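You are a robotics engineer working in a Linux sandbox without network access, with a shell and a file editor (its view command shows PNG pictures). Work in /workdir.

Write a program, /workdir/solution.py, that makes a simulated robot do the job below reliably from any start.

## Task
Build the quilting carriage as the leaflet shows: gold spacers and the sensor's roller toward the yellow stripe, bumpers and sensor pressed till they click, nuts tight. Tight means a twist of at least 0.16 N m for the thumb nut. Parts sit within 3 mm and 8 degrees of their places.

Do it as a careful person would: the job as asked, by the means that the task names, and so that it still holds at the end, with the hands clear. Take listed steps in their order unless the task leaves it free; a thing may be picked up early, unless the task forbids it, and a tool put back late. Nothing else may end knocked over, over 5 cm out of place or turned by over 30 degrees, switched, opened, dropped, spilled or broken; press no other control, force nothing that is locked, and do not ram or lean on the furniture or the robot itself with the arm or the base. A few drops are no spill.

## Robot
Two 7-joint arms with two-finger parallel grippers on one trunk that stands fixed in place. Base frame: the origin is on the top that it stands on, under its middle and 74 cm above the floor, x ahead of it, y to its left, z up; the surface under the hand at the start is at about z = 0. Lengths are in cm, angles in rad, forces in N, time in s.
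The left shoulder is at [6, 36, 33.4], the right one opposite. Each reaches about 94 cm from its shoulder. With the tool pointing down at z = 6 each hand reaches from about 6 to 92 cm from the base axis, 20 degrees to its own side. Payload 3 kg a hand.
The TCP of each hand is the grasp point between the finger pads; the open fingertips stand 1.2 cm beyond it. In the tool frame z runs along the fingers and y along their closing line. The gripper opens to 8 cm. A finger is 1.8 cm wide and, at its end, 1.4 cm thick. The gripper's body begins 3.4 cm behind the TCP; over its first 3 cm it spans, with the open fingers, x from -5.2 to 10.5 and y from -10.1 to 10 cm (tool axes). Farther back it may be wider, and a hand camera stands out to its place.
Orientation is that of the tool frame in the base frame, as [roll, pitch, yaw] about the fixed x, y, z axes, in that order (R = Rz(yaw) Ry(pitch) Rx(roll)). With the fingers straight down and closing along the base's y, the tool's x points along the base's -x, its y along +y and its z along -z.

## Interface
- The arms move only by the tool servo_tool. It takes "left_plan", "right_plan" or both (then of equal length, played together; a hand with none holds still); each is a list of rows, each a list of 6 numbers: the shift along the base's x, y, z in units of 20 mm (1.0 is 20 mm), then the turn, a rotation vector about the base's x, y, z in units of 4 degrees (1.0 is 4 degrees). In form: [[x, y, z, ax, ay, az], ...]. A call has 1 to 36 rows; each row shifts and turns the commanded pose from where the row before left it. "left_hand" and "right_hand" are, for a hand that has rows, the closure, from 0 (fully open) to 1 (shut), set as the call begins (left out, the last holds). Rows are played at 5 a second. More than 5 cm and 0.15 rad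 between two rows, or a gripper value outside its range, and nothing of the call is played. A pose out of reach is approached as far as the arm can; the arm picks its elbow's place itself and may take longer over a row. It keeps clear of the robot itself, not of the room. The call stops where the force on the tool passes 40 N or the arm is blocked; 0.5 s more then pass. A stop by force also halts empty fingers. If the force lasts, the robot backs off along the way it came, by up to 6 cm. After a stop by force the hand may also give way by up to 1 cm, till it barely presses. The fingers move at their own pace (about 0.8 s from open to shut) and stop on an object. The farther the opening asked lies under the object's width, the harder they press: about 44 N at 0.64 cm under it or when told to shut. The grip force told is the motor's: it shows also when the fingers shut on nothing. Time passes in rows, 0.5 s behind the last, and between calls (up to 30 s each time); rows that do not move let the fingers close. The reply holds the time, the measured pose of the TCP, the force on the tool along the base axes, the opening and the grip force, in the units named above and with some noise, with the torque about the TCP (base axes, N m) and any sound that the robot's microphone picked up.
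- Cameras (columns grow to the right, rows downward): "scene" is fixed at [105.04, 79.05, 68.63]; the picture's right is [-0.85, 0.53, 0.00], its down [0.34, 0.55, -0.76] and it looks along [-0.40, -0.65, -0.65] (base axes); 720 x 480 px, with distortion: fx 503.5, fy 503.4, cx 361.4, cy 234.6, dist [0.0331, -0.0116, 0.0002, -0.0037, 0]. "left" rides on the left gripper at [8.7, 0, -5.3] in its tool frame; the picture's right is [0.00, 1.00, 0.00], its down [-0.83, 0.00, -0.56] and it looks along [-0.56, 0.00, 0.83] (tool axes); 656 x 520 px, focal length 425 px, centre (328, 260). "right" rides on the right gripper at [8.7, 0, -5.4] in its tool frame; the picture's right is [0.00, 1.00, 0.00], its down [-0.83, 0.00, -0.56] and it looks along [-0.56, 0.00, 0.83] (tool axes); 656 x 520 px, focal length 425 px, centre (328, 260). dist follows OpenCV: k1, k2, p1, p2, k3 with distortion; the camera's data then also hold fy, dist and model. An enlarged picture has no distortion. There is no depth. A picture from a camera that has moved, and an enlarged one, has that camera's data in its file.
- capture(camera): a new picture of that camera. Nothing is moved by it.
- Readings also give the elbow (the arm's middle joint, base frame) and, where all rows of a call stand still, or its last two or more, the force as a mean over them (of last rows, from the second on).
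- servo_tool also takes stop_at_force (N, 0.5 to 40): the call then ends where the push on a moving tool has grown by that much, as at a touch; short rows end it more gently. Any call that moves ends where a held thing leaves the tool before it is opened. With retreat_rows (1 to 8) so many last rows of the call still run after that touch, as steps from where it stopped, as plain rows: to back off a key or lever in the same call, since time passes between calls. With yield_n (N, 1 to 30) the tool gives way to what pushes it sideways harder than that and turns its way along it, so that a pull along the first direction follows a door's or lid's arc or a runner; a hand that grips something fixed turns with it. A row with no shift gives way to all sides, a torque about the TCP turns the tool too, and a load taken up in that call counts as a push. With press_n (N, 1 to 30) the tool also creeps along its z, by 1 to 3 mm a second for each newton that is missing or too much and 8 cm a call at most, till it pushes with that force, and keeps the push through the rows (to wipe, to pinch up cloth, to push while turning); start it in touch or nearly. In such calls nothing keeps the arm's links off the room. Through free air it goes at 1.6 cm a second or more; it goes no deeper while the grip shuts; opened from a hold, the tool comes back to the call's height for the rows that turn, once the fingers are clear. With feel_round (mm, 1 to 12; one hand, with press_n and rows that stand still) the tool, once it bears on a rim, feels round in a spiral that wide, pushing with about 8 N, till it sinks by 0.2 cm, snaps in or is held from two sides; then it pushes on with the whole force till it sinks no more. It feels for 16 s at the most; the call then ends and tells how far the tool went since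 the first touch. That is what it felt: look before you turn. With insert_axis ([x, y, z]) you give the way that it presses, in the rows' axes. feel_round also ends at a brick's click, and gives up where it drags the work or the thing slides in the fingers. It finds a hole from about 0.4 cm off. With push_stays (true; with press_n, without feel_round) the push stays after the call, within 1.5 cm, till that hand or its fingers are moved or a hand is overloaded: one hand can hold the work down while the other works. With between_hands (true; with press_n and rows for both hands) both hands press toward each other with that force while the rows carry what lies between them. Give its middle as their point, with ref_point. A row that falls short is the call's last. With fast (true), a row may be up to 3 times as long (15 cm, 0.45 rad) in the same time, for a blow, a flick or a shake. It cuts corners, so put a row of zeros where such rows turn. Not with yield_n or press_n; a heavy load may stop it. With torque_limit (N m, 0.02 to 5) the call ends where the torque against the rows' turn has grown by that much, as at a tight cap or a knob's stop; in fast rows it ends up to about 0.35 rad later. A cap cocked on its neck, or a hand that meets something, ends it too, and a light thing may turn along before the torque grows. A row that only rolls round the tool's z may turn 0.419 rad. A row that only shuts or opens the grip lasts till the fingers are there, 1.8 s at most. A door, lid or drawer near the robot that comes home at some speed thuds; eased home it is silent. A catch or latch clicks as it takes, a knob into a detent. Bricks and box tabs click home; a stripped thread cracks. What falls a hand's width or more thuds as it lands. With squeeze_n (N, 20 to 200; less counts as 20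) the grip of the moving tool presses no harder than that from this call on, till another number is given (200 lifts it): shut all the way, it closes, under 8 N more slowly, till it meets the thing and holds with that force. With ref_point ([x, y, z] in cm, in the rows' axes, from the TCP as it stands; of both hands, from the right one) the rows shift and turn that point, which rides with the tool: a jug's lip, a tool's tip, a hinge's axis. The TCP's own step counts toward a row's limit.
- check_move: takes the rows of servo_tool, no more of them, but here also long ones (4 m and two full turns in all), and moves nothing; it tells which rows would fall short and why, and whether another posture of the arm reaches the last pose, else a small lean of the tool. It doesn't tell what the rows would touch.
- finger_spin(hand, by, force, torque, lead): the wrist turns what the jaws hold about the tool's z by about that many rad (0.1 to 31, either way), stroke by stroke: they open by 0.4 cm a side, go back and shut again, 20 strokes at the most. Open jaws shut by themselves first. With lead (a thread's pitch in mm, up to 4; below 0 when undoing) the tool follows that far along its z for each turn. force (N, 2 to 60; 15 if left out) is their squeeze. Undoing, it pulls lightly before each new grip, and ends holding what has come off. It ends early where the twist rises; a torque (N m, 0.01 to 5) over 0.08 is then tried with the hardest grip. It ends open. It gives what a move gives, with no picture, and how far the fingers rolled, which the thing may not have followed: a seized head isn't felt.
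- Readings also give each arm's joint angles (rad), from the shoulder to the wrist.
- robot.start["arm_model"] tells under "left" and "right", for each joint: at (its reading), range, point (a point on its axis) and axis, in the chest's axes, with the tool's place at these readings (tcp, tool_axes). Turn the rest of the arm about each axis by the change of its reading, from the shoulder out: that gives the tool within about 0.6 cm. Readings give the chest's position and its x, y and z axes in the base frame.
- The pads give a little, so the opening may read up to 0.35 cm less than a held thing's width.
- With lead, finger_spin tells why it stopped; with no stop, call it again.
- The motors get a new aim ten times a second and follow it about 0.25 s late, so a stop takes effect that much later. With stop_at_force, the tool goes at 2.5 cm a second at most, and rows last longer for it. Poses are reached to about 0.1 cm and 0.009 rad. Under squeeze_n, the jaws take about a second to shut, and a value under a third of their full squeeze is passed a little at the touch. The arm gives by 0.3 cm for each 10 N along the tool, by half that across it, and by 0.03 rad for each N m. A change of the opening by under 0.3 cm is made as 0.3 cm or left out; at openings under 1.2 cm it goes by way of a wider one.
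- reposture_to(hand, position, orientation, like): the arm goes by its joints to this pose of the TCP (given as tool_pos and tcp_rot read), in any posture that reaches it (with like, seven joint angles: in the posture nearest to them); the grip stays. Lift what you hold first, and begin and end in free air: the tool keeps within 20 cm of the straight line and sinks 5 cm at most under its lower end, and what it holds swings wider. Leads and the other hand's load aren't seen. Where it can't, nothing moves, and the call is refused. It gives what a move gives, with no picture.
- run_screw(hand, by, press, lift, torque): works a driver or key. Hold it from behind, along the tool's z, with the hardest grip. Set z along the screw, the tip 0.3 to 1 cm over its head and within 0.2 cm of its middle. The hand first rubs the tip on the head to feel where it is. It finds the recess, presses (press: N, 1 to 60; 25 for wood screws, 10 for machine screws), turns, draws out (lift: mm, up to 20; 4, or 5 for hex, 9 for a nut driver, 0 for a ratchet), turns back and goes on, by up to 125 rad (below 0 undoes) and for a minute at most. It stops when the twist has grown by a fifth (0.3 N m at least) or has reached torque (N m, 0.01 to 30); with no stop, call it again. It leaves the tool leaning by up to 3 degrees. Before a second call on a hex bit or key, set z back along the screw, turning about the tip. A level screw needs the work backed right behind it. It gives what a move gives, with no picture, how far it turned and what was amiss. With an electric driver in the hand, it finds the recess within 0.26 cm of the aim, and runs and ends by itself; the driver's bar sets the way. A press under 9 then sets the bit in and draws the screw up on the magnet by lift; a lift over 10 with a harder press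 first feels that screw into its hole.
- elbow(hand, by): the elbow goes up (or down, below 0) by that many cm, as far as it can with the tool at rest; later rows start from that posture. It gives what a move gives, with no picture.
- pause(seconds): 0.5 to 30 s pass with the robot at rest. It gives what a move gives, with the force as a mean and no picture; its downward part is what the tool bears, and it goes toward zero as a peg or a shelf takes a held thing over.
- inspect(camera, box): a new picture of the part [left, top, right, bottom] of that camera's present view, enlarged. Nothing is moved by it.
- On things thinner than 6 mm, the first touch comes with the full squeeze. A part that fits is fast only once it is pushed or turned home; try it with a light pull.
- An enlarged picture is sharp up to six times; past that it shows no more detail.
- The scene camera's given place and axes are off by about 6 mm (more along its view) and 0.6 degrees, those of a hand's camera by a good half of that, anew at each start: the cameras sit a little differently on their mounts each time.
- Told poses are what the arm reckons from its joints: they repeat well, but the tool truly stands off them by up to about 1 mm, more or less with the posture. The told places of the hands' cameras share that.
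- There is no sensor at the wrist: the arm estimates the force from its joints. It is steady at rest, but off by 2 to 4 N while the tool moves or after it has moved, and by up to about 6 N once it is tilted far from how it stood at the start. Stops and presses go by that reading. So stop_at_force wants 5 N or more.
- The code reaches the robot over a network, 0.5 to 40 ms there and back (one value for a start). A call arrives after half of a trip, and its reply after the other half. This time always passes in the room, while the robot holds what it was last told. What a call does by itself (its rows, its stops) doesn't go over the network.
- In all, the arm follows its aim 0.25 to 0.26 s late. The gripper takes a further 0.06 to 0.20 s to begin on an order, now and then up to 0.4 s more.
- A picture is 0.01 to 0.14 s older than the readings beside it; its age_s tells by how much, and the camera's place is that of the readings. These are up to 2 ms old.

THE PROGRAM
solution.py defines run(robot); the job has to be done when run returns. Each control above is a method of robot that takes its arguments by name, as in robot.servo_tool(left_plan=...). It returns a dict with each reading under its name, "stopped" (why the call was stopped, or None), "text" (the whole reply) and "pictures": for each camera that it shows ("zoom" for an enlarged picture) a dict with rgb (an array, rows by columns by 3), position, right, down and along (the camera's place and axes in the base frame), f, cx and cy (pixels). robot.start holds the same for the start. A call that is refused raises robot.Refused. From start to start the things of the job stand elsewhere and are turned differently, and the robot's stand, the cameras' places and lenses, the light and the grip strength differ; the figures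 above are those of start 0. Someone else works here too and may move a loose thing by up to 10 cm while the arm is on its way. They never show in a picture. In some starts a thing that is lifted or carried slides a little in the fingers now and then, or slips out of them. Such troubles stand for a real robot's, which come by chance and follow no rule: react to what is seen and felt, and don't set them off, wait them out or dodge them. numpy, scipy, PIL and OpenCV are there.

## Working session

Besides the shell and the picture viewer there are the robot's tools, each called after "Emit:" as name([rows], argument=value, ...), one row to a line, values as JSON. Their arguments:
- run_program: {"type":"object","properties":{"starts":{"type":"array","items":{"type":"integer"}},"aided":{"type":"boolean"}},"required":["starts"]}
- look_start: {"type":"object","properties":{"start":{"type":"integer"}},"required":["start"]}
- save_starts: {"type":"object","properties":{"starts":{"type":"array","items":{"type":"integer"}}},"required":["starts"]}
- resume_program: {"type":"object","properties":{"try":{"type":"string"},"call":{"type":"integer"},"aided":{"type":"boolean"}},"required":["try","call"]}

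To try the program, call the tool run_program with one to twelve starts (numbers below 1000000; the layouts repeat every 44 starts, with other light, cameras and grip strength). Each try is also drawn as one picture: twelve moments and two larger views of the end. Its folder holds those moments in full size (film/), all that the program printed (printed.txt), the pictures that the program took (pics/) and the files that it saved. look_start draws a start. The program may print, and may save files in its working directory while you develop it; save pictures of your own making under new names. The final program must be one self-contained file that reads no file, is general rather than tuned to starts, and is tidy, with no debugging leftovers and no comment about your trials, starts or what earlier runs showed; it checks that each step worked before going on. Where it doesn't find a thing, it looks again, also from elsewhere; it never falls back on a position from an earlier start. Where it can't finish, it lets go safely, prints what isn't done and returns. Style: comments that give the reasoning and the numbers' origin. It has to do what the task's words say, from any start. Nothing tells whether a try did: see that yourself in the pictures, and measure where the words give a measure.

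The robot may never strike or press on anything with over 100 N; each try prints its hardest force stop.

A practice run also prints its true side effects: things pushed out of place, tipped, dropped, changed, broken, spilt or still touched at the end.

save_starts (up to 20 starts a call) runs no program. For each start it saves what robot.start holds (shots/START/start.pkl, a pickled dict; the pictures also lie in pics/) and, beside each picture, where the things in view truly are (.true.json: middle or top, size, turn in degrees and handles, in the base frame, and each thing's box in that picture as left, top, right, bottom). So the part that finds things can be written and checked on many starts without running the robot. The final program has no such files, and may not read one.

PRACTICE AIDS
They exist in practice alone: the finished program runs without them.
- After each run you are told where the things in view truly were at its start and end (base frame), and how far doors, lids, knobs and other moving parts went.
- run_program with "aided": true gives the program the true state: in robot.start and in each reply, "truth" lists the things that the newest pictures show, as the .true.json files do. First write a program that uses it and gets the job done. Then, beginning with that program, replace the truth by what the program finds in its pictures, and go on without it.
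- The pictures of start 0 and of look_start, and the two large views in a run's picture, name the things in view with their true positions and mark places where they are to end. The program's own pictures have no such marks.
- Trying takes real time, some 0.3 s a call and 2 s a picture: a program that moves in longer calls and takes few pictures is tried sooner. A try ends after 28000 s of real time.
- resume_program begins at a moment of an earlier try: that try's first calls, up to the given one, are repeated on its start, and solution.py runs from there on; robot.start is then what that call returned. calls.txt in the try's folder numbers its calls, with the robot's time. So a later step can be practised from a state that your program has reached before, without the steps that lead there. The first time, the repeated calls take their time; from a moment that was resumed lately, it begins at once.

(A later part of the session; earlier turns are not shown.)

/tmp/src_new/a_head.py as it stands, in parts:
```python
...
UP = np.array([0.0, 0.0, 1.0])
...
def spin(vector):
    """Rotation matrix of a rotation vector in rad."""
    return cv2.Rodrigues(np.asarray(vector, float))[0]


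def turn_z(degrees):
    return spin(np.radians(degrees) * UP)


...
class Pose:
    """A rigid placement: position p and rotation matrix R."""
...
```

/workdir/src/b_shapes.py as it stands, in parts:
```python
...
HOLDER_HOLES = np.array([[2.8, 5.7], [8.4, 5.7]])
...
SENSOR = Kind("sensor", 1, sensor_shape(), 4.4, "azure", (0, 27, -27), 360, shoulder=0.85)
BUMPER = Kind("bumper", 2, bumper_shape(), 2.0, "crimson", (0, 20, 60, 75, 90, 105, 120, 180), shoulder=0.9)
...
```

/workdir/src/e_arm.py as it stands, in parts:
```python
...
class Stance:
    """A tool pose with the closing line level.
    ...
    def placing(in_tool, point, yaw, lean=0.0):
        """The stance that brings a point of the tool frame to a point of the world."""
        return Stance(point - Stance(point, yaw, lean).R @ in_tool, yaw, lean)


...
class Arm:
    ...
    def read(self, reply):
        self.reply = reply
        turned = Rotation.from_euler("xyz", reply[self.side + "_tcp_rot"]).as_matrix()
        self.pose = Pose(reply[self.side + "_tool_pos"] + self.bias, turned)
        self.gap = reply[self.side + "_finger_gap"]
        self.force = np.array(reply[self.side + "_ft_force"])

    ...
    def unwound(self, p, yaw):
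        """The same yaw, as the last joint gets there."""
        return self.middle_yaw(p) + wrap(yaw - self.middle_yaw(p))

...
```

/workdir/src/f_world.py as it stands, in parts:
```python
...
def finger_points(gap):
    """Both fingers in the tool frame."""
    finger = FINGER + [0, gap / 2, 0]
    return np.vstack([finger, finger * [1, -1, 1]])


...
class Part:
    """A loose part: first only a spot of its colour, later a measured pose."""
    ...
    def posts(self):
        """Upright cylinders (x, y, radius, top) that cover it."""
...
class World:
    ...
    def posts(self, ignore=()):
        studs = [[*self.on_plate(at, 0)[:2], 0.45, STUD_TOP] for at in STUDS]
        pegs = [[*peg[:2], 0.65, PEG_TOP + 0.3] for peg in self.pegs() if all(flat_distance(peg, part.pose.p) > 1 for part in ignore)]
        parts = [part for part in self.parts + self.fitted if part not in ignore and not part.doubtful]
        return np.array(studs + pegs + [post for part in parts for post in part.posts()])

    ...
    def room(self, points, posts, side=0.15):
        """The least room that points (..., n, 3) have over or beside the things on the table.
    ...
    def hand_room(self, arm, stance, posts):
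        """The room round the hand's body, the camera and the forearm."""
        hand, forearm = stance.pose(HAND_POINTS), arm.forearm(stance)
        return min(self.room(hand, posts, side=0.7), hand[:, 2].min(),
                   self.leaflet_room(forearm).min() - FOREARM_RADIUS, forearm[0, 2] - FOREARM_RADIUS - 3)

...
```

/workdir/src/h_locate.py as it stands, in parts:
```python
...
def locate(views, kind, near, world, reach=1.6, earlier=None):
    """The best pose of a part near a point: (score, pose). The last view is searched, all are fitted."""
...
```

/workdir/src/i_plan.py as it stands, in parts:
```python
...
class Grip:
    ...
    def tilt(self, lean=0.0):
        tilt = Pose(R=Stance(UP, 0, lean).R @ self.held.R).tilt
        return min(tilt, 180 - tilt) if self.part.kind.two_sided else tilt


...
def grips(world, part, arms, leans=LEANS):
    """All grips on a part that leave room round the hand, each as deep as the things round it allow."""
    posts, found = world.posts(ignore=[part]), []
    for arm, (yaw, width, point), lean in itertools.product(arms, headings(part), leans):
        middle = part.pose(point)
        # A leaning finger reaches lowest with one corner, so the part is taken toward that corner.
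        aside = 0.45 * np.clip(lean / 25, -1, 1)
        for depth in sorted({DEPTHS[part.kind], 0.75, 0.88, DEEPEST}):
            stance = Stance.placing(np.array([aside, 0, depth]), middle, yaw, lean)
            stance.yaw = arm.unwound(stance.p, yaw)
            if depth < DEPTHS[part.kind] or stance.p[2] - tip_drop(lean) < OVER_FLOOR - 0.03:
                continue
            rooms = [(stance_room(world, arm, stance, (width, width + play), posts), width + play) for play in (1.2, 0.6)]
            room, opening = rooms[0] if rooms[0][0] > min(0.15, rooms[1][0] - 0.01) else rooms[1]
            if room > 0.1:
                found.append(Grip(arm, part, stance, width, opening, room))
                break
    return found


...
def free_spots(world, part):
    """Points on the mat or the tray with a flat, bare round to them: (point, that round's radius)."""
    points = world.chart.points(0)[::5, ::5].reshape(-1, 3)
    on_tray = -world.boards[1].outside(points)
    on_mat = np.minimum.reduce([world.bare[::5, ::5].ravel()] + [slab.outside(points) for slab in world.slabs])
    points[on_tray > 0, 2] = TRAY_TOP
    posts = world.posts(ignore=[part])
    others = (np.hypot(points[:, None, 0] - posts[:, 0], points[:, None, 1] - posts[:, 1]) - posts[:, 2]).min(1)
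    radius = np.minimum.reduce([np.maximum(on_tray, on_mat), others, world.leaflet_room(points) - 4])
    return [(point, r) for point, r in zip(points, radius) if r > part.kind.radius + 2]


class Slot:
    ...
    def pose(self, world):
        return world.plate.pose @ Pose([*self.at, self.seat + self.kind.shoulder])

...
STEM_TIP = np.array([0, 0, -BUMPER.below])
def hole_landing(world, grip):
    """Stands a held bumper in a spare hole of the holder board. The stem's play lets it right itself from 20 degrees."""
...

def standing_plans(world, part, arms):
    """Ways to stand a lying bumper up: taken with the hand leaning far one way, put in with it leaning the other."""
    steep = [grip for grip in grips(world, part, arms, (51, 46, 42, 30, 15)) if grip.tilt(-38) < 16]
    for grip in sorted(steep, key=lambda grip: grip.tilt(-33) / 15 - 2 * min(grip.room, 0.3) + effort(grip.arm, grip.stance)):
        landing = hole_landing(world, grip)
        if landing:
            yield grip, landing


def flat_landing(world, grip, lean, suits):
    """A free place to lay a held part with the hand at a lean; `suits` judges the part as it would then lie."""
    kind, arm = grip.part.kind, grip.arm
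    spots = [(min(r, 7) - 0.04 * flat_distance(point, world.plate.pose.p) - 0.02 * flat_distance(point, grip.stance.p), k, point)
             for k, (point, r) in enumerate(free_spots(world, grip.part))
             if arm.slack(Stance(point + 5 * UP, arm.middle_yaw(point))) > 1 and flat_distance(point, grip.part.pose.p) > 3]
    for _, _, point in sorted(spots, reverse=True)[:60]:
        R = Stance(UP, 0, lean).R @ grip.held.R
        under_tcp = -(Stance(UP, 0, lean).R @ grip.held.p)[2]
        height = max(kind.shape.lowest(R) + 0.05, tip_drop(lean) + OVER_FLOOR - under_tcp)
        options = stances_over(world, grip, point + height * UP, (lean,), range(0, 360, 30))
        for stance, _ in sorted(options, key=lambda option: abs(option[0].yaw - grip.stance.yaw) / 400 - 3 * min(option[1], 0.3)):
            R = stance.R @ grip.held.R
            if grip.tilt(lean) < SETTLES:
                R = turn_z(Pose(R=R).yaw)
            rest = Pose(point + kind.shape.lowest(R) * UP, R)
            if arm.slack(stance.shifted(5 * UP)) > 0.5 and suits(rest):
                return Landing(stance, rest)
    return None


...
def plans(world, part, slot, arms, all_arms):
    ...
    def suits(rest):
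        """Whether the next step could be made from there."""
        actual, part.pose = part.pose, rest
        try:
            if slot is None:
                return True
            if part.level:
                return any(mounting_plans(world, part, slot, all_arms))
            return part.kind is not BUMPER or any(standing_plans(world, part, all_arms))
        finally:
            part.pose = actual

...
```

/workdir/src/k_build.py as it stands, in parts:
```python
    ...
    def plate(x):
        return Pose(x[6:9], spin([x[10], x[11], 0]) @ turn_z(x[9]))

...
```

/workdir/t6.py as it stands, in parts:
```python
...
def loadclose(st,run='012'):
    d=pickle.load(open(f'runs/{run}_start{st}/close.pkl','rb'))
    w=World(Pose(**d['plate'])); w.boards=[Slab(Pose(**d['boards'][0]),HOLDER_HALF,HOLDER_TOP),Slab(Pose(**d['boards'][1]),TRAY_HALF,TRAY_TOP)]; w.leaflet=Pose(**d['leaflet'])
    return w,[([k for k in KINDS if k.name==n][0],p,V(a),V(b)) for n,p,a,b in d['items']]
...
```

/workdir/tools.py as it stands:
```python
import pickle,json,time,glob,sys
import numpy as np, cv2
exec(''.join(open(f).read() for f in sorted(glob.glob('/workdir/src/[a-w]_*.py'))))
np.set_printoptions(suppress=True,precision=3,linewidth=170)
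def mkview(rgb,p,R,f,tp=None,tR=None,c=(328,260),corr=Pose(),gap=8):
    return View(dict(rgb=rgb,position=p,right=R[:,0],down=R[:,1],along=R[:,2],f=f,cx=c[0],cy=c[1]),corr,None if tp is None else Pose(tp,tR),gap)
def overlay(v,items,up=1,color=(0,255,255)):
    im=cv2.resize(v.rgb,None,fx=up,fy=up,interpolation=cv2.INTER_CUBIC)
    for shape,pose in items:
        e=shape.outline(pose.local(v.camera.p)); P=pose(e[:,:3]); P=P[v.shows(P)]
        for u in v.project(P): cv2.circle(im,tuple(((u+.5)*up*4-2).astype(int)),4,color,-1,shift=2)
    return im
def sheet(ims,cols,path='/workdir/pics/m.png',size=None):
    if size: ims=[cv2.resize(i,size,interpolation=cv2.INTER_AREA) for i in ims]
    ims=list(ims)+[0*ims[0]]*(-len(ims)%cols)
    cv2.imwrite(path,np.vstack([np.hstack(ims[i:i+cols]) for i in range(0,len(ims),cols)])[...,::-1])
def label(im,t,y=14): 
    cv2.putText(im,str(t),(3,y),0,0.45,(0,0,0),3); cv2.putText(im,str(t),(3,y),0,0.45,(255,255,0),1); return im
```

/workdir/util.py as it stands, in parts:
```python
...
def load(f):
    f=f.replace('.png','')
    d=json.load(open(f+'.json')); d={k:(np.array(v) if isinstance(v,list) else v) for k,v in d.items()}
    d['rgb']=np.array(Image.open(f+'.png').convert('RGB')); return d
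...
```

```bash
            stance = Stance.placing(CAMERA_AT + distance * (CAMERA_LOOKS + [0.1, 0, 0.07]), point, yaw, lean)
            stance.yaw = arm.unwound(stance.p, yaw)
            eye = stance.pose(CAMERA_AT)
            if arm.slack(stance) > 0.5 and all(angle_between(eye - point, view.camera.p - point) > 18 for view in unlike) \
                    and self.world.hand_room(arm, stance, posts) > 1.5:
                cost = abs(stance.yaw - arm.stance.yaw) / 6 + flat_distance(stance.p, arm.stance.p) / 3 + 20 * rank
                options.append((cost + 12 * arm.parked + 4 * max(0, 4 - arm.slack(stance)), len(options), arm, stance))
        refusals = dict.fromkeys(self.arms, 0)
        for _, _, arm, stance in sorted(options):
            if refusals[arm] < 4 and self.go(arm, stance):
                return arm
            refusals[arm] += 1
        raise Trouble("no hand camera gets a view of the place")

    def find_plate(self):
        """Finds the plate in the start's pictures, else in new ones from higher up."""
        plate = spot_plate([View(picture) for picture in self.robot.start["pictures"].values()])
        for out in (0, 10, -8):
            if plate is not None:
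                break
            views = [View(self.robot.capture(camera="scene")["pictures"]["scene"])]
            for arm in self.arms:
                arm.move([arm.stance.at_height(38), Stance([42 + out, 8 + 24 * arm.sign, 42], -20 * arm.sign, 10)])
                views.append(arm.look())
            plate = spot_plate(views)
        if plate is None:
            raise Trouble("the carriage plate is not to be seen")
        self.world = World(plate)

    def check_plate(self):
        """Measures the plate anew, for it is not fixed."""
        world, views = self.world, []
        for distance in (28, 28, 38):
            views.append(self.face(world.on_plate((0, 0), 2), distance, unlike=views).look())
            pose = fit_plate(views[-1], world.plate.pose)
            if pose is not None:
                return world.move_plate(Pose(pose.p * [1, 1, 0], turn_z(pose.yaw)))
        raise Trouble("the carriage plate is not to be seen")

    def calibrate(self, arm):
        """Finds how the camera truly sits on the hand.

        The hand turns over the plate about its own axis. That moves the last joint alone, so the
        arm's errors stay the same; two leaning views, in which they do not, tell the camera's height.
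        """
        over, views, sightings = self.world.on_plate((0, 0), 17), [], []
        for turn, lean in ((-130, 0), (-45, 0), (45, 0), (130, 0), (130, 22), (130, -18)):
            stance = Stance(over, arm.middle_yaw(over) - turn * arm.sign, lean)
            if self.go(arm, stance.shifted(-0.2 * lean * heading(stance.yaw) * -1)):
                views.append(arm.look())
                pose = fit_plate(views[-1], sightings[-1][1] if sightings else self.world.plate.pose, loosely=True)
                if pose is not None:
                    sightings.append((views[-1].told, pose, 0.06 if lean else 0.015))
        if len(sightings) < 4:
            raise Trouble(f"too few views of the plate to calibrate the {arm.side} camera")
        arm.correction, plate = solve_mount(sightings)
        arm.mat = np.median([view.mat for view in views], 0)
        # The plate lies on z = 0, so the height found for it is the arm's own error.
        arm.bias = arm.bias - plate.p[2] * UP
        arm.read(arm.reply)
        arm.take_stock()
        self.world.plate.pose = Pose(plate.p * [1, 1, 0], plate.R)

    def tour(self):
        """Pictures of the whole working area, about 13 px to the cm; each tour looks from other places."""
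        views, offset = [], ((0, 0), (3, 8), (-4, -7))[self.tours % 3]
        self.tours += 1
        for k, y in enumerate((42, 15, -12, -39)):
            for x in ((-11, 10) if k % 2 else (10, -11)):
                try:
                    point = self.world.on_plate(np.add((x, y), offset), 0)
                    views.append(self.face(point, 33, leans=(22, 8, -10, 40, -25)).look())
                except Trouble as trouble:
                    print(f"one place was left out of the tour: {trouble}")
        return views

    def survey(self):
        """Looks over the table and lists what is on it."""
        world, views = self.world, self.tour()
        world.boards = [find_board(views, world, HOLDER, HOLDER_HALF, HOLDER_TOP, 1),
                        find_board(views, world, TRAY, TRAY_HALF, TRAY_TOP, -1)]
        world.leaflet = find_leaflet(views, world)
        world.chart = table_chart(world, 2)
        world.bare = bare_mat(views, world.chart)
        world.parts = find_parts(views, world)
        log("survey", [(part.kind.name[:4], round(float(part.score), 2), part.pose.p[:2].round().tolist()) for part in world.parts if part.score > 0.3])
E
sed -i 's/stance.shifted(-0.2 \* lean \* heading(stance.yaw) \* -1)/stance.shifted(0.3 * lean * heading(stance.yaw))/' src/k_build.py
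python3 - <<'E'
s=open('/workdir/src/f_world.py').read()
s=s.replace('''    def floor(self, point):''','''    def move_plate(self, pose):
        for part in self.fitted:
            part.pose = pose @ self.plate.pose.inverse() @ part.pose
        self.plate.pose = pose

    def floor(self, point):''')
open('/workdir/src/f_world.py','w').write(s)
E
cat > src/l_job.py <<'E'


# ---------------------------------------------------------------- handling the parts

class Missing(Trouble):
    """A part is not where it was believed to be."""


class Job(Rig):
    def close_look(self, arm, part, views, reach):
        """Adds a close picture of a part to `views` and locates the part in them. Gives the score."""
        near = part.pose.p
        views.append(arm.look(near, part.kind.radius + reach + 0.5))
        score, pose = locate(views, part.kind, near, self.world, reach, part.pose if part.located else None)
        log("look", part.kind.name, round(score, 2), pose.p, round(pose.tilt), len(views))
        show(views[-1], [(part.kind.shape, pose)], "look")
        return score, pose

    def examine(self, part):
        """Measures a part, and its close neighbours, since the fingers must pass between them."""
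        views = []
        # A clear sighting scores 1.1 to 1.5 and bare ground under 0.6. Steel on its rim needs a second side.
        for needed in (1.05, 0.8, 0.75):
            arm = self.face(part.pose.p, 19, unlike=views)
            score, pose = self.close_look(arm, part, views, 1.6)
            if score > needed or (score < 0.55 and len(views) > 1):
                break
        if score <= needed:
            self.world.parts.remove(part)
            raise Missing(f"no {part.kind.name} where one was expected")
        part.pose, part.located, part.doubtful = pose, True, False
        for other in self.world.parts:
            gap = flat_distance(other.pose.p, pose.p) - other.kind.radius - part.kind.radius
            if not other.located and not other.doubtful and gap < 2.6:
                score, found = self.close_look(arm, other, [], 1.6)
                if score > 1.0:
                    other.pose, other.located = found, True

    def take(self, part, slot):
        """Picks a part up, with a last look from just above it. Gives the landing planned for it, if any."""
        arms = self.arms
        for _ in range(3):
            for grip, landing in itertools.islice(plans(self.world, part, slot, arms, self.arms), 8):
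                above = grip.stance.shifted(5 * UP)
                log("plan", grip.arm.side, grip.stance.p, round(grip.stance.yaw), grip.stance.lean, grip.opening, round(grip.room, 2), landing and (landing.stance.p, round(landing.stance.yaw), landing.stance.lean, round(grip.tilt(landing.stance.lean)), landing.hole))
                if self.go(grip.arm, above, grip.opening) and grip.arm.can_follow([grip.stance]):
                    break
            else:
                raise Blocked(f"the fingers cannot get at a {part.kind.name}")
            arm, before = grip.arm, part.pose
            score, pose = self.close_look(arm, part, [], 0.6)
            if score < 0.6:
                self.world.parts.remove(part)
                raise Missing(f"a {part.kind.name} has been moved")
            # On its rim steel shows little from some sides; then the first measure stands.
            if score > 0.9:
                part.pose = pose
            turned = min(angle_between(part.pose.axis, sign * before.axis) for sign in (1, -1))
            if np.linalg.norm(part.pose.p - before.p) < 0.3 and turned < 7:
                break
        else:
            raise Trouble(f"a {part.kind.name} does not lie still")
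        goal = grip.stance.shifted(part.pose.p - before.p)
        arm.approach(goal, (2.6, 1.9))
        if arm.feel(goal) and arm.pose.p[2] > goal.p[2] + 0.25:
            raise Trouble(f"the fingers met something on the way down to a {part.kind.name}")
        self.close_on(grip)
        return landing

    def close_on(self, grip):
        arm, part = grip.arm, grip.part
        planned = grip.held.p[1]
        grip.held = arm.pose.inverse() @ part.pose
        grip.held.p[1] = planned    # the fingers centre it between them
        arm.set_fingers(0)
        # The pads give by up to 0.35 cm; a hexagon may turn from its corners onto its flats.
        if not min(grip.width, part.kind.width) - 0.4 < arm.gap < grip.width + 0.2:
            raise Missing(f"the fingers did not close on a {part.kind.name}")
        self.grip = grip
        arm.move([arm.stance.shifted(1.2 * UP)], shift=0.4)
        arm.move([arm.stance.shifted(2.5 * UP)], shift=1.2)

    def check_grip(self, view):
        """Measures how the part sits in the fingers, for it may have slid."""
        grip, shape, tool = self.grip, self.grip.part.kind.shape, view.tool
        if grip.arm.gap < grip.width - 0.7:
            raise Missing(f"a {grip.part.kind.name} has left the fingers")

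        def fit(slid, pitch, play):
            held = Pose(grip.held.p + slid, spin([0, np.radians(pitch), 0]) @ grip.held.R)
            pose = fit_pose([view], shape, tool @ held, play, frame=tool.R)
            return edge_support([view], shape, pose), pose

        support, pose = fit(np.zeros(3), 0, (0.1, 0.06, 0.04, 1, 3, 3))
        others = [fit(np.array([x, 0, z]), pitch, (0.2, 0.06, 0.2, 2, 8, 3))
                  for x in (-0.3, 0, 0.3) for z in (-0.25, 0, 0.25, 0.5) for pitch in (-15, 0, 15)]
        best = max(others, key=lambda item: item[0])
        log("grip", round(support, 2), (tool.inverse() @ pose).p - grip.held.p, round(angle_between(pose.axis, (tool @ grip.held).axis), 1), "alt", round(best[0], 2), (tool.inverse() @ best[1]).p - grip.held.p, round(angle_between(best[1].axis, (tool @ grip.held).axis), 1))
        if best[0] > support + 0.07:
            support, pose = best
        if support < 0.45:
            raise Trouble(f"a {grip.part.kind.name} cannot be made out in the fingers")
        grip.held = tool.inverse() @ pose

    def sight(self, mark, pose):
        """One picture of the held part and of a stud's tip or a hole under it. Gives where that is."""
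        arm = self.grip.arm
        view = arm.look((arm.pose(self.grip.held.p) + pose.p) / 2, 3.8)
        self.check_grip(view)
        fits = [fit_pose([view], mark, pose.shifted([x, y, 0]), (0.3, 0.3, 0.01, 0.01, 0.01, 0.01))
                for x in (0, -0.25, 0.25) for y in (0, -0.25, 0.25)]
        support, found = max(((edge_support([view], mark, fit), fit) for fit in fits), key=lambda item: item[0])
        log("sight", round(support, 2), found.p - pose.p)
        show(view, [(self.grip.part.kind.shape, arm.pose @ self.grip.held), (mark, found)], "sight")
        if support < 0.5:
            raise Trouble("a stud or hole is not where it was")
        return found.p

    def let_go(self, rest):
        """Opens the fingers just clear of the part and lifts them off."""
        grip, arm = self.grip, self.grip.arm
        arm.set_fingers(grip.width + 0.9)
        grip.part.pose, self.grip = rest, None
        arm.move([arm.stance.shifted(1.5 * UP)], shift=0.5)
        arm.move([arm.stance.shifted(3.5 * UP)])

    def set_down(self, landing):
        grip, arm, goal = self.grip, self.grip.arm, landing.stance
        if not self.go(arm, goal.shifted(3 * UP)):
            raise Trouble("there is no way to the place for setting a part down")
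        if landing.hole is not None:
            hole = self.sight(holes_shape(0.475), Pose(landing.hole))
            goal = Stance.placing(grip.held(STEM_TIP), hole, goal.yaw, goal.lean)
            if grip.tilt(goal.lean) > 25:
                raise Trouble("a bumper has turned in the fingers")
            arm.approach(goal, (1.0, 0.55, 0.25))
            if arm.feel(goal.shifted(-0.5 * UP), step=0.15) and arm.pose.p[2] > goal.p[2] - 0.15:
                raise Trouble("a bumper's stem missed the holder's hole")
        else:
            arm.approach(goal, (1.0,))
            arm.feel(goal, step=0.2)
        self.let_go(landing.rest)

    def choose(self, slot):
        """The handiest part for a slot; the table is looked over anew if there is none."""
        for fresh in (False, True):
            if fresh:
                self.survey()
            parts = [part for part in self.world.parts if part.kind is slot.kind and (fresh or not part.doubtful)]
            if parts:
                return min(parts, key=lambda part: part.failures + 1.5 * part.doubtful + 2 * max(0, 0.6 - part.score)
                           - 0.5 * part.located + flat_distance(part.pose.p, slot.pose(self.world).p) / 60)
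        raise Trouble(f"no {slot.kind.name} is to be seen")

    def fetch(self, slot):
        """Gets a part into the fingers, level and ready for its slot; it is laid down anew as often as that takes."""
        part = self.choose(slot)
        try:
            for _ in range(5):
                self.examine(part)
                landing = self.take(part, slot)
                if landing is None:
                    return
                self.set_down(landing)
            raise Trouble(f"a {slot.kind.name} would not lie level")
        except Trouble:
            part.failures += 1
            raise

    def mount(self, slot):
        grip, arm, kind, world = self.grip, self.grip.arm, slot.kind, self.world
        stance, low = mounting_stance(world, grip, slot), np.array([0, 0, -kind.below])
        mark = world.plate.pose @ Pose([*slot.at, slot.entry])
        # The camera looks under the part at about 45 degrees, so that hovers a good radius over the mark.
        hover = 2.5 if kind is SENSOR else max(2.0, kind.radius + 0.8)
        if stance is None or not self.go(arm, Stance.placing(grip.held(low), mark.p + hover * UP, stance.yaw)):
            raise Trouble(f"there is no way to the place of the {slot}")
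        point = self.sight(slot.mark, mark)
        if grip.tilt() > 12:
            raise Trouble(f"a {kind.name} has turned in the fingers")
        lean = -grip.pitch() if grip.tilt() > 3 else 0
        yaw = stance.yaw + (wrap(mark.yaw - (arm.pose @ grip.held).yaw) if kind is SENSOR else 0)
        entry = Stance.placing(grip.held(low), point, yaw, lean)
        seated = entry.shifted((slot.seat - slot.entry + kind.shoulder - kind.below) * UP)
        arm.approach(entry, (1.0, 0.55, 0.25))
        if kind is NUT:
            self.screw_on(entry, seated)
        else:
            self.slide_in(entry, seated, min(0.9, entry.p[2] - seated.p[2] - 0.25))
            if slot.on_stud:
                # The fingertips stop 1.5 mm over what lies below; a washer falls the last of the way.
                arm.feel(arm.stance.at_height(max(seated.p[2] + 0.03, slot.seat + TIP + 0.15)))
            else:
                self.press_home(seated)
        self.let_go(slot.pose(world))
        world.parts.remove(grip.part)
        world.fitted.append(grip.part)
        self.verify(arm, slot, grip.part)

    def slide_in(self, entry, seated, depth):
        """Lowers the part into its hole or onto its stud, feeling round if it lands on the rim."""
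        arm = self.grip.arm
        if arm.feel(entry.shifted(-depth * UP), step=0.15) and arm.pose.p[2] > entry.p[2] - 0.3:
            arm.play([arm.aim] * 3, press_n=8, feel_round=4)
            log(short(arm.reply))
            arm.take_stock()
            if arm.pose.p[2] > entry.p[2] - 0.3:
                raise Trouble(f"a {self.grip.part.kind.name} did not find its place")

    def press_home(self, seated):
        """Presses till the catch snaps. The arm gives 0.3 cm for each 10 N, so the aim lies under the seat."""
        arm = self.grip.arm
        for force in (30, 38):
            arm.feel(arm.stance.at_height(seated.p[2] - 1.9), force, step=0.15)
            if arm.heard("snap", "click"):
                break
        else:
            raise Trouble(f"the {self.grip.part.kind.name} did not click")
        if not arm.reply["stopped"]:
            arm.move([arm.stance.at_height(arm.pose.p[2] + 0.1)])

    def screw_on(self, entry, seated):
        arm = self.grip.arm
        arm.feel(entry.shifted(-0.8 * UP), step=0.15)
        log("nut touch", arm.pose.p[2] - entry.p[2])
        for k in range(8):
            arm.read(self.robot.finger_spin(hand=arm.side, by=20, lead=1.25, torque=0.25, force=15))
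            arm.take_stock()
            log("spin", arm.pose.p - seated.p, arm.gap, short(arm.reply))
            show(arm.look(arm.pose([0, 0, 0.8]), 2.5), [(NUT.shape, arm.pose @ self.grip.held)], "spun")
            if "twist" in arm.reply["text"]:
                break

    def verify(self, arm, slot, part):
        seated = slot.pose(self.world)
        view = arm.look(seated.p, slot.kind.radius + 1.2)
        fits = [fit_pose([view], slot.kind.shape, seated @ Pose(z * UP, turn_z(turn)), (0.08, 0.08, 0.3, 2, 2, 10))
                for z in (0, 0.3, 0.6) for turn in ((0, 20, 40) if slot.kind is GOLD else (0,))]
        support, pose = max(((edge_support([view], slot.kind.shape, fit), fit) for fit in fits), key=lambda item: item[0])
        log("VERIFY", slot, round(support, 2), pose.p - seated.p, round(pose.tilt, 1))
        show(view, [(slot.kind.shape, pose)], "verify")

    def recover(self, trouble):
        """Gets the hands empty and clear after a step went wrong."""
        grip = self.grip
        if grip is not None and grip.arm.gap < grip.width - 0.7:
            self.world.parts.remove(grip.part)
            self.grip = None
        for arm in self.arms:
            if arm.pose.p[2] < 8.5:
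                if self.grip is None or self.grip.arm is not arm:
                    arm.set_fingers(max(arm.opening, min(arm.gap + 1, FULL_GAP)))
                arm.move([arm.stance.at_height(9)], shift=1)
        if self.grip is not None:
            lean = min(range(-30, 41, 10), key=lambda lean: abs(lean) if grip.part.kind is BUMPER else grip.tilt(lean))
            self.set_down(flat_landing(self.world, grip, lean, lambda rest: True))
        if isinstance(trouble, Missing) or grip is not None:
            self.check_plate()
            self.survey()

    def build(self):
        self.find_plate()
        for arm in self.arms[::-1]:
            self.calibrate(arm)
        self.survey()
        for slot in leaflet_order():
            for _ in range(6):
                try:
                    log("=====", slot, self.arms[0].reply["time_s"], round(time.time() - T0))
                    self.fetch(slot)
                    self.mount(slot)
                    break
                except Trouble as trouble:
                    log("TROUBLE", trouble)
                    self.recover(trouble)
            else:
                log("GIVEUP", slot)
                return
        for arm in self.arms:
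            self.park(arm)
        log("DONE", round(time.time() - T0))


class Blocked(Trouble):
    """There is no room for the fingers."""


def run(robot):
    Job(robot).build()
E
cat > src/a_log.py <<'E'
import time
T0=time.time(); np.set_printoptions(suppress=True,precision=2,linewidth=200)
def log(*a):
    with open("log.txt", "a") as f:
        print(*a, file=f)
N=[0]
def show(v,items,name):
    im=v.rgb.copy()
    for shape,pose in items:
        e=shape.outline(pose.local(v.camera.p)); P=pose(e[:,:3]); P=P[v.shows(P)]
        for u in v.project(P): cv2.circle(im,tuple((u*4).astype(int)),4,(0,255,255),-1,shift=2)
    N[0]+=1; cv2.imwrite(f'v{N[0]:03d}_{name}.jpg',im[...,::-1]); log(f'    [v{N[0]:03d}]')
def short(r):
    skip=('right_','chest','left_','right j','left j','time_s')
    return [l for l in r['text'].split('\n') if not l.startswith(skip)],[k for k in r if not k.startswith(('left','right','chest','text','pictures','time'))]


E
./build.sh; python3 -m pyflakes solution.py 2>/dev/null | head
cat > t7.py <<'E'
from t6 import *
import tools; tools.log=lambda *a:None
class FakeRobot:
    class Refused(Exception): pass
    def __init__(s,st): s.start=pickle.load(open(f'shots/{st}/start.pkl','rb'))
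for st in sys.argv[1:]:
    w,items=loadclose(st); d=pickle.load(open(f'runs/012_start{st}/tour.pkl','rb')); T=[V(v) for v in d['views']]
    w.chart=table_chart(w,2); w.bare=bare_mat(T,w.chart)
    P=find_parts(T,w); print([(p.kind.name[:4],round(float(p.score),2),'?'*p.doubtful) for p in P])
    arms=[Arm(FakeRobot(st),s) for s in ('left','right')]
    w.parts=[Part(k,locate([a],k,p,w)[1],located=True) for k,p,a,b in items]
    for part in w.parts:
        slot=[s for s in leaflet_order() if s.kind is part.kind][0]; t=time.time()
        g,l=next(plans(w,part,slot,arms,arms),(None,None))
        print(st,part.kind.name[:6],part.pose.p.round(1),round(part.pose.tilt),'->',g and (g.arm.side,round(g.stance.yaw),g.stance.lean,round(g.opening,1),round(float(g.room),2),round(float(g.held.p[2]),2)),l and (l.stance.p.round(1),round(l.stance.yaw),l.stance.lean,round(g.tilt(l.stance.lean)),l.hole is not None),f'{time.time()-t:.1f}s')
E
python3 t7.py 25 7 42
```

```text
[('sens', 0.66, ''), ('bump', 1.0, ''), ('bump', 0.99, ''), ('gold', 1.0, ''), ('gold', 0.92, ''), ('gold', 0.46, '?'), ('gold', 0.46, '?'), ('roun', 0.86, ''), ('roun', 0.73, ''), ('roun', 0.4, '?'), ('roun', 0.33, '?'), ('whee', 0.96, ''), ('whee', 0.96, ''), ('whee', 0.96, ''), ('whee', 0.96, ''), ('whee', 0.38, '?'), ('whee', 0.18, '?'), ('wash', 0.82, ''), ('wash', 0.8, ''), ('wash', 0.8, ''), ('wash', 0.8, ''), ('wash', 0.43, '?'), ('wash', 0.36, '?'), ('thum', 0.8, ''), ('thum', 0.75, ''), ('thum', 0.71, ''), ('thum', 0.5, '')]
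25 bumper [60.9 58.8  1. ] 90 -> None None 109.6s
25 thumb  [43.3 47.6  1.4] 54 -> ('left', 0, -15.0, np.float64(3.9), 0.3, 0.6) (array([33.8, 47.3,  1.8]), 0, 36.0, 3, False) 0.1s
25 sensor [49.7 47.2  2.1] 0 -> ('left', 0, 0.0, 5.6, 0.2, 0.62) None 0.0s
25 thumb  [70.  42.   1.3] 90 -> ('left', -180, -25.0, np.float64(3.9), 1.73, 0.6) (array([ 58.8, -10.1,   2.8]), 30, 46.0, 19, False) 0.1s
25 thumb  [53.2 40.2  2.3] 0 -> ('left', -30, 0.0, 3.9, 0.39, 0.6) None 0.0s
25 thumb  [58.8 40.2  2.3] 0 -> ('left', 0, 0.0, 3.9, 0.39, 0.6) None 0.0s
25 washer [47.5 34.4  2.1] 0 -> ('left', 0, 0.0, 3.4, 0.58, 0.9) None 0.0s
25 bumper [41.  27.6  1. ] 90 -> None None 66.8s
25 wheel [70.8 13.   0.8] 0 -> ('left', 0, 0.0, 6.0, 1.11, 0.66) None 0.0s
25 gold s [ 50.1 -11.8   1.4] 0 -> ('left', 18, 0.0, 3.2, 0.19, 0.86) None 0.0s
25 gold s [ 32.8 -13.4   0.6] 0 -> None None 0.1s
25 round  [ 70.4 -19.3   1. ] 36 -> ('right', 5, 15.0, np.float64(3.2), 0.14, 1.0) (array([ 61.1, -10.2,   2.5]), 0, -19.0, 2, False) 0.1s
25 round  [ 47.3 -19.6   1.4] 0 -> ('left', 0, 0.0, 3.2, 0.19, 0.86) None 0.1s
25 wheel [ 53.3 -20.4   1.6] 0 -> ('left', 0, 0.0, 6.0, 0.19, 0.66) None 0.1s
25 wheel [ 63.4 -24.6   1.3] 12 -> ('right', 94, 0.0, np.float64(6.0), 0.54, 0.66) (array([ 58.7, -10. ,   2.4]), 90, 11.0, 1, False) 0.1s
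25 wheel [ 56.7 -33.9   0.8] 0 -> ('right', 0, 0.0, 6.0, 3.91, 0.66) (array([ 58.7, -10.2,   2.4]), 0, 1.0, 1, False) 0.3s
[('sens', 0.63, ''), ('bump', 1.0, ''), ('bump', 0.98, ''), ('gold', 0.99, ''), ('gold', 0.96, ''), ('gold', 0.46, '?'), ('gold', 0.46, '?'), ('roun', 0.87, ''), ('roun', 0.85, ''), ('roun', 0.41, '?'), ('roun', 0.37, '?'), ('whee', 0.97, ''), ('whee', 0.96, ''), ('whee', 0.96, ''), ('whee', 0.96, ''), ('whee', 0.37, '?'), ('whee', 0.19, '?'), ('wash', 0.86, ''), ('wash', 0.85, ''), ('wash', 0.82, ''), ('wash', 0.81, ''), ('wash', 0.44, '?'), ('wash', 0.43, '?'), ('thum', 0.94, ''), ('thum', 0.93, ''), ('thum', 0.76, ''), ('thum', 0.74, '')]
7 bumper [70.2 57.1  1. ] 90 -> None None 95.9s
7 thumb  [62.6 55.2  1.1] 0 -> ('left', 0, 0.0, 3.9, 0.27, 0.6) None 0.0s
7 sensor [49.7 47.2  2.1] 0 -> ('left', -1, 0.0, 5.6, 0.21, 0.62) None 0.0s
7 thumb  [53.1 40.2  2.3] 0 -> ('left', -30, 0.0, 3.9, 0.38, 0.6) None 0.0s
7 thumb  [58.7 40.2  2.3] 0 -> ('left', 0, 0.0, 3.9, 0.38, 0.6) None 0.0s
7 washer [47.5 34.4  2.1] 0 -> ('left', 0, 0.0, 3.4, 0.58, 0.9) None 0.0s
7 thumb  [42.  33.7  1.1] 0 -> ('left', -165, 0.0, 3.9, 0.79, 0.6) None 0.1s
7 bumper [69.2 27.6  1. ] 90 -> None None 61.7s
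7 round  [41.8 16.8  0.6] 0 -> ('right', 165, 0.0, 3.2, 0.35, 0.86) None 0.1s
7 gold s [71.2 13.5  0.6] 0 -> ('left', 27, 0.0, 3.2, 0.9, 0.86) None 0.0s
7 round  [39.9  9.9  0.6] 0 -> ('right', 180, 0.0, 3.2, 0.48, 0.86) None 0.1s
7 gold s [42.1  4.9  0.6] 0 -> ('left', -177, 0.0, 3.2, 1.11, 0.86) None 0.0s
7 wheel [71.7 -3.6  0.8] 0 -> ('left', 0, 0.0, 6.0, 1.52, 0.66) None 0.1s
7 wheel [ 32.2 -10.6   0.8] 0 -> ('right', 90, -15.0, 6.0, 1.42, 1.0) (array([ 51.5, -11.6,   2.6]), 90, -14.0, 1, False) 0.4s
7 wheel [ 67.7 -12.7   1.5] 20 -> ('right', -1, 15.0, np.float64(6.0), 0.16, 0.66) (array([ 59.2, -11.1,   2.4]), 0, -4.0, 1, False) 0.1s
7 wheel [ 50.9 -21.1   1.6] 0 -> ('left', 0, 0.0, 6.0, 0.19, 0.66) None 0.0s
[('sens', 0.69, ''), ('bump', 1.0, ''), ('bump', 1.0, ''), ('gold', 0.98, ''), ('gold', 0.88, ''), ('gold', 0.48, '?'), ('gold', 0.46, '?'), ('roun', 0.85, ''), ('roun', 0.84, ''), ('roun', 0.5, '?'), ('roun', 0.4, '?'), ('whee', 0.96, ''), ('whee', 0.96, ''), ('whee', 0.95, ''), ('whee', 0.93, ''), ('whee', 0.22, '?'), ('whee', 0.18, '?'), ('wash', 0.86, ''), ('wash', 0.85, ''), ('wash', 0.85, ''), ('wash', 0.84, ''), ('wash', 0.43, '?'), ('wash', 0.42, '?'), ('thum', 0.94, ''), ('thum', 0.93, ''), ('thum', 0.87, ''), ('thum', 0.85, '')]
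42 bumper [74.6 27.4  1.1] 103 -> None None 12.5s
42 thumb  [72.  24.   1.1] 0 -> ('left', 45, 0.0, 3.9, 0.41, 0.6) None 0.0s
42 sensor [61.4 26.3  2.1] 0 -> ('left', -40, 0.0, 5.6, 0.2, 0.62) None 0.0s
42 bumper [73.6  8.   1. ] 90 -> None None 76.4s
42 thumb  [63.  15.1  2.3] 0 -> ('right', 0, 0.0, 3.9, 0.38, 0.6) None 0.1s
42 thumb  [59.  19.1  2.3] 0 -> ('left', -75, 0.0, 3.9, 0.38, 0.6) None 0.1s
42 thumb  [52.5 27.4  1.1] 0 -> ('left', -45, 0.0, 3.9, 0.28, 0.6) None 0.1s
42 washer [51.  19.   2.1] 0 -> ('right', 0, 0.0, 3.4, 0.58, 0.9) None 0.1s
42 round  [33.7  7.9  0.6] 0 -> ('left', -30, 0.0, 3.2, 0.24, 0.86) None 0.1s
42 gold s [ 40.9 -27.2   0.6] 0 -> ('left', -7, 0.0, 3.2, 2.34, 0.86) None 0.0s
42 gold s [ 27.3 -13.3   1.4] 0 -> ('left', -8, 0.0, 3.2, 0.19, 0.86) None 0.0s
42 wheel [ 28.6 -21.7   1.6] 0 -> ('left', 0, 0.0, 6.0, 0.19, 0.66) None 0.0s
42 wheel [16.5 -8.9  1.3] 12 -> ('left', -46, 0.0, np.float64(6.0), 0.44, 0.66) (array([  7.5, -10.2,   1.6]), -60, 11.0, 1, False) 0.1s
42 round  [ 33.9 -33.8   0.6] 0 -> ('left', 0, 0.0, 3.2, 2.26, 0.86) None 0.1s
42 wheel [ 14.1 -22.7   1.6] 0 -> ('left', 0, 0.0, 6.0, 0.19, 0.66) None 0.0s
```

```bash
cd /workdir && python3 - <<'E'
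s=open('src/i_plan.py').read()
s=s.replace("aside = 0.45 * np.clip(lean / 25, -1, 1)","aside = -0.55 * np.clip(lean / 20, -1, 1)")
s=s.replace('''def standing_plans(world, part, arms):
    """Ways to stand a lying bumper up: taken with the hand leaning far one way, put in with it leaning the other."""
    steep = [grip for grip in grips(world, part, arms, (51, 46, 42, 30, 15)) if grip.tilt(-38) < 16]
    for grip in sorted(steep, key''','''def steep_grips(world, part, arms):
    """Grips by which the hand can turn a bumper upright."""
    leans = [lean for lean in (51, 46, 41, 30, 15) if part.pose.tilt - lean < 52]
    return [grip for grip in grips(world, part, arms, leans) if grip.tilt(-38) < 16 or grip.tilt(0) < 40]


def standing_plans(world, part, arms):
    """Ways to stand a lying bumper up: taken with the hand leaning far one way, put in with it leaning the other."""
    for grip in sorted(steep_grips(world, part, arms), key''')
s=s.replace("return part.kind is not BUMPER or any(standing_plans(world, part, all_arms))","return part.kind is not BUMPER or any(grip.room > 0.2 for grip in steep_grips(world, part, all_arms[:1]))")
s=s.replace("min(r, 7) - 0.04 *","min(r, 6.5) - 0.07 *")
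open('src/i_plan.py','w').write(s)
E
sed -i 's/; print(\[(p.kind.name.*$//; s/    for part in w.parts:/    for part in w.parts:\n        if part.level and part.kind in (NUT,WASHER,SENSOR): continue/; s/round(g.opening,1)/round(float(g.opening),1)/' t7.py; python3 t7.py 25 7 42 0 3 10 | grep -v "0.0, [0-9., ]*) None"
```

```text
25 bumper [60.9 58.8  1. ] 90 -> ('left', 9, 0.0, 3.2, 2.76, 0.58) (array([71.2, 22.3,  1.6]), 60, 0.0, 90, False) 0.2s
25 thumb  [43.3 47.6  1.4] 54 -> ('left', 0, 0.0, 3.9, 0.18, 0.6) (array([36.6, 44.8,  1.7]), 0, 46.0, 8, False) 0.1s
25 thumb  [70.  42.   1.3] 90 -> ('left', -180, -25.0, 3.9, 0.83, 0.6) (array([71.2, 23.1,  1.7]), 90, 46.0, 19, False) 0.1s
25 bumper [41.  27.6  1. ] 90 -> ('left', 9, 15.0, 3.2, 0.11, 0.58) (array([ 58.8, -10. ,   2.5]), -120, 15.0, 90, False) 0.4s
25 gold s [ 32.8 -13.4   0.6] 0 -> ('right', 98, -15.0, 3.2, 0.97, 1.0) (array([ 58.7, -10. ,   2.5]), 90, -14.0, 1, False) 0.1s
25 round  [ 70.4 -19.3   1. ] 36 -> ('right', 5, 30.0, 3.2, 0.14, 0.86) (array([ 60.6, -10.2,   2.3]), 0, -4.0, 2, False) 0.1s
25 wheel [ 63.4 -24.6   1.3] 12 -> ('right', 94, 0.0, 6.0, 0.54, 0.66) (array([ 58.7, -10. ,   2.4]), 90, 11.0, 1, False) 0.1s
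25 wheel [ 56.7 -33.9   0.8] 0 -> ('right', 0, 0.0, 6.0, 3.91, 0.66) (array([ 58.7, -10.2,   2.4]), 0, 1.0, 1, False) 0.5s
7 bumper [70.2 57.1  1. ] 90 -> ('left', 40, 0.0, 3.7, 3.63, 0.58) (array([ 56.6, -10.8,   2.4]), -30, 0.0, 90, False) 0.1s
7 bumper [69.2 27.6  1. ] 90 -> ('left', 21, 0.0, 3.2, 1.11, 0.58) (array([ 56.5, -11.1,   2.4]), -30, 0.0, 90, False) 0.1s
7 wheel [ 32.2 -10.6   0.8] 0 -> ('right', 90, -15.0, 6.0, 0.7, 0.75) (array([ 51.5, -10.9,   2.5]), 90, -14.0, 1, False) 0.8s
7 wheel [ 67.7 -12.7   1.5] 20 -> ('right', -1, 15.0, 6.0, 0.19, 0.66) (array([ 58.5, -11.1,   2.3]), 0, -4.0, 1, False) 0.1s
42 bumper [74.6 27.4  1.1] 103 -> ('left', -77, 15.0, 3.2, 0.58, 0.58) (array([72.3, 32.2,  1.8]), 60, 15.0, 103, False) 0.2s
42 bumper [73.6  8.   1. ] 90 -> ('left', -10, 0.0, 3.7, 1.28, 0.58) (array([ 47.1, -17.8,   1.6]), -60, 0.0, 90, False) 0.2s
42 wheel [16.5 -8.9  1.3] 12 -> ('left', -46, 0.0, 6.0, 0.44, 0.66) (array([ 47.5, -17.7,   1.6]), -60, 11.0, 1, False) 0.1s
0 bumper [61.  58.5  1. ] 90 -> ('left', -4, 0.0, 3.2, 2.54, 0.58) (array([36.4, 46.4,  1.6]), 90, 0.0, 90, False) 0.6s
0 bumper [69.7 55.4  1. ] 90 -> ('left', -27, 0.0, 3.2, 1.94, 0.58) (array([71.4, 21.4,  1.6]), -120, 0.0, 90, False) 0.4s
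0 gold s [ 62.8 -22.2   1.4] 0 -> ('right', -9, 0.0, 3.2, 0.19, 0.86) (array([ 51.4, -11.1,   2.3]), 0, 1.0, 1, False) 0.2s
0 round  [ 68.9 -23.    1. ] 89 -> ('right', -15, 15.0, 2.4, 0.14, 0.86) (array([ 51.1, -11.1,   2.8]), 0, 6.0, 89, False) 0.1s
0 wheel [ 53.7 -32.5   0.8] 0 -> ('right', 0, 0.0, 6.0, 2.26, 0.66) (array([ 51.4, -11.1,   2.4]), 0, 1.0, 1, False) 0.5s
3 bumper [62.2 58.2  1. ] 90 -> ('left', 18, 0.0, 3.7, 1.99, 0.58) (array([71.3, 25.2,  1.6]), 0, 0.0, 90, False) 0.2s
3 thumb  [44.6 54.   1.3] 90 -> ('left', -79, -25.0, 3.9, 1.09, 0.6) (array([36.3, 46.4,  1.7]), 90, 46.0, 19, False) 0.1s
3 bumper [57.7 53.8  1. ] 89 -> ('left', 87, 0.0, 3.7, 1.03, 0.58) (array([71.1, 25.8,  1.6]), 30, 0.0, 89, False) 0.2s
3 thumb  [43.9 31.2  2.5] 26 -> ('right', 38, -15.0, 3.9, 0.6, 0.6) (array([ 59.2, -14.2,   2.4]), 30, 11.0, 0, False) 0.1s
3 gold s [ 71.5 -14.7   0.6] 0 -> ('right', 3, 0.0, 3.2, 2.53, 0.86) (array([ 58.8, -14.5,   2.3]), 0, 1.0, 1, False) 0.1s
10 bumper [49.8 59.9  1. ] 90 -> ('left', 13, 0.0, 3.2, 1.03, 0.58) (array([36. , 46.5,  1.6]), 0, 0.0, 90, False) 0.2s
10 thumb  [68.7 45.1  1.3] 25 -> ('left', 7, 30.0, 3.9, 0.18, 0.88) (array([ 58. , -11. ,   2.8]), 0, 6.0, 1, False) 0.1s
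10 bumper [70.9 30.5  1. ] 90 -> ('left', 28, 0.0, 3.7, 0.75, 0.58) (array([71. , 23.6,  1.6]), -180, 0.0, 90, False) 0.3s
10 gold s [44.2 -3.3  1. ] 36 -> ('left', -48, -15.0, 3.5, 0.19, 0.86) (array([ 56.3, -11.6,   2.5]), -60, 21.0, 0, False) 0.1s
10 wheel [ 71.5 -19.2   0.8] 0 -> ('right', 0, 0.0, 6.0, 2.8, 0.66) (array([ 61. , -11. ,   2.4]), 0, 1.0, 1, False) 0.4s
10 wheel [ 62.  -23.7   1.6] 0 -> ('right', 0, 0.0, 6.0, 0.19, 0.66) (array([ 58.5, -11. ,   2.4]), 0, 1.0, 1, False) 0.7s
10 wheel [ 55.7 -33.8   0.8] 0 -> ('right', 0, 0.0, 6.0, 3.51, 0.66) (array([ 58.5, -11. ,   2.4]), 0, 1.0, 1, False) 0.5s
```

```bash
cd /workdir && python3 - <<'E'
s=open('src/i_plan.py').read()
s=s.replace("[world.bare[::5, ::5].ravel()]","[world.bare[::5, ::5].ravel() - 2]")
s=s.replace("min(r, 6.5) - 0.07 *","min(r, 6.5) - 0.05 *")
open('src/i_plan.py','w').write(s)
E
cat > t8.py <<'E'
from t6 import *
import tools; tools.log=lambda *a:None
class FakeRobot:
    def __init__(s,st): s.start=pickle.load(open(f'shots/{st}/start.pkl','rb'))
for st in ('25','42'):
    w,items=loadclose(st)
    arms=[Arm(FakeRobot(st),s) for s in ('left','right')]
    w.parts=[Part(k,locate([a],k,p,w)[1],located=True) for k,p,a,b in items if k is not SENSOR and k is not BUMPER]
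    part=Part(BUMPER,w.plate.pose@Pose([0,46,1],turn_z(90)@spin([0,np.pi/2,0])),located=True); w.parts.append(part)
    for g in steep_grips(w,part,arms):
        l=hole_landing(w,g)
        print(g.arm.side,g.stance.p,round(g.stance.yaw),g.stance.lean,g.room,g.held.p,g.tilt(-33),l and (l.stance.p,l.stance.yaw,l.stance.lean))
    hole=w.boards[0].pose([*HOLDER_HOLES[1],1.2]); g=steep_grips(w,part,arms)[0]
    for lean in (-26,-30,-34):
        row=[]
        for yaw in range(0,360,30):
            s=Stance.placing(g.held(STEM_TIP),hole-.4*UP,yaw,lean); s.yaw=g.arm.unwound(s.p,yaw); P=w.posts([part])
            row.append((round(float(w.room(s.pose(finger_points(2.9)),P,.1)),2),round(float(w.hand_room(g.arm,s,P)),1)))
        print(lean,s.p[2],row)
E
python3 t8.py
```

```text
left [55.728 61.036  1.792] 90 51.0 0.29257223050757963 [-0.55  0.    0.58] 6.000000000000026 None
left [55.729 60.967  1.799] 90 46.0 0.892534633277214 [-0.55 -0.    0.58] 10.99999999999996 None
left [55.729 60.897  1.799] 90 41.0 1.4921733218044957 [-0.55 -0.    0.58] 15.999999999999972 None
-26 2.6407925071569247 [(-0.1, 0.9), (-0.1, -0.1), (-0.1, 0.2), (-0.1, 0.4), (-0.1, 0.8), (-0.1, 0.7), (-0.1, 1.5), (-0.1, 1.5), (-0.1, 2.6), (-0.1, 2.8), (-0.1, 2.2), (-0.1, 1.4)]
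-30 2.609200066528219 [(-0.14, 0.8), (-0.14, -0.4), (-0.14, -0.2), (-0.14, -0.3), (-0.14, 0.6), (-0.14, 0.6), (-0.14, 1.2), (-0.14, 1.2), (-0.14, 2.0), (-0.14, 2.0), (-0.14, 2.0), (-0.14, 0.8)]
-34 2.5688011995008306 [(-0.19, 0.0), (-0.19, -1.3), (-0.19, -0.4), (-0.19, -0.5), (-0.19, 0.0), (-0.19, -0.1), (-0.19, 0.8), (-0.19, 0.8), (-0.19, 1.2), (-0.19, 1.2), (-0.19, 1.2), (-0.19, 0.0)]Traceback (most recent call last):
  File "/workdir/t8.py", line 13, in <module>
    hole=w.boards[0].pose([*HOLDER_HOLES[1],1.2]); g=steep_grips(w,part,arms)[0]
                                                     ~~~~~~~~~~~~~~~~~~~~~~~~^^^
IndexError: list index out of range
```

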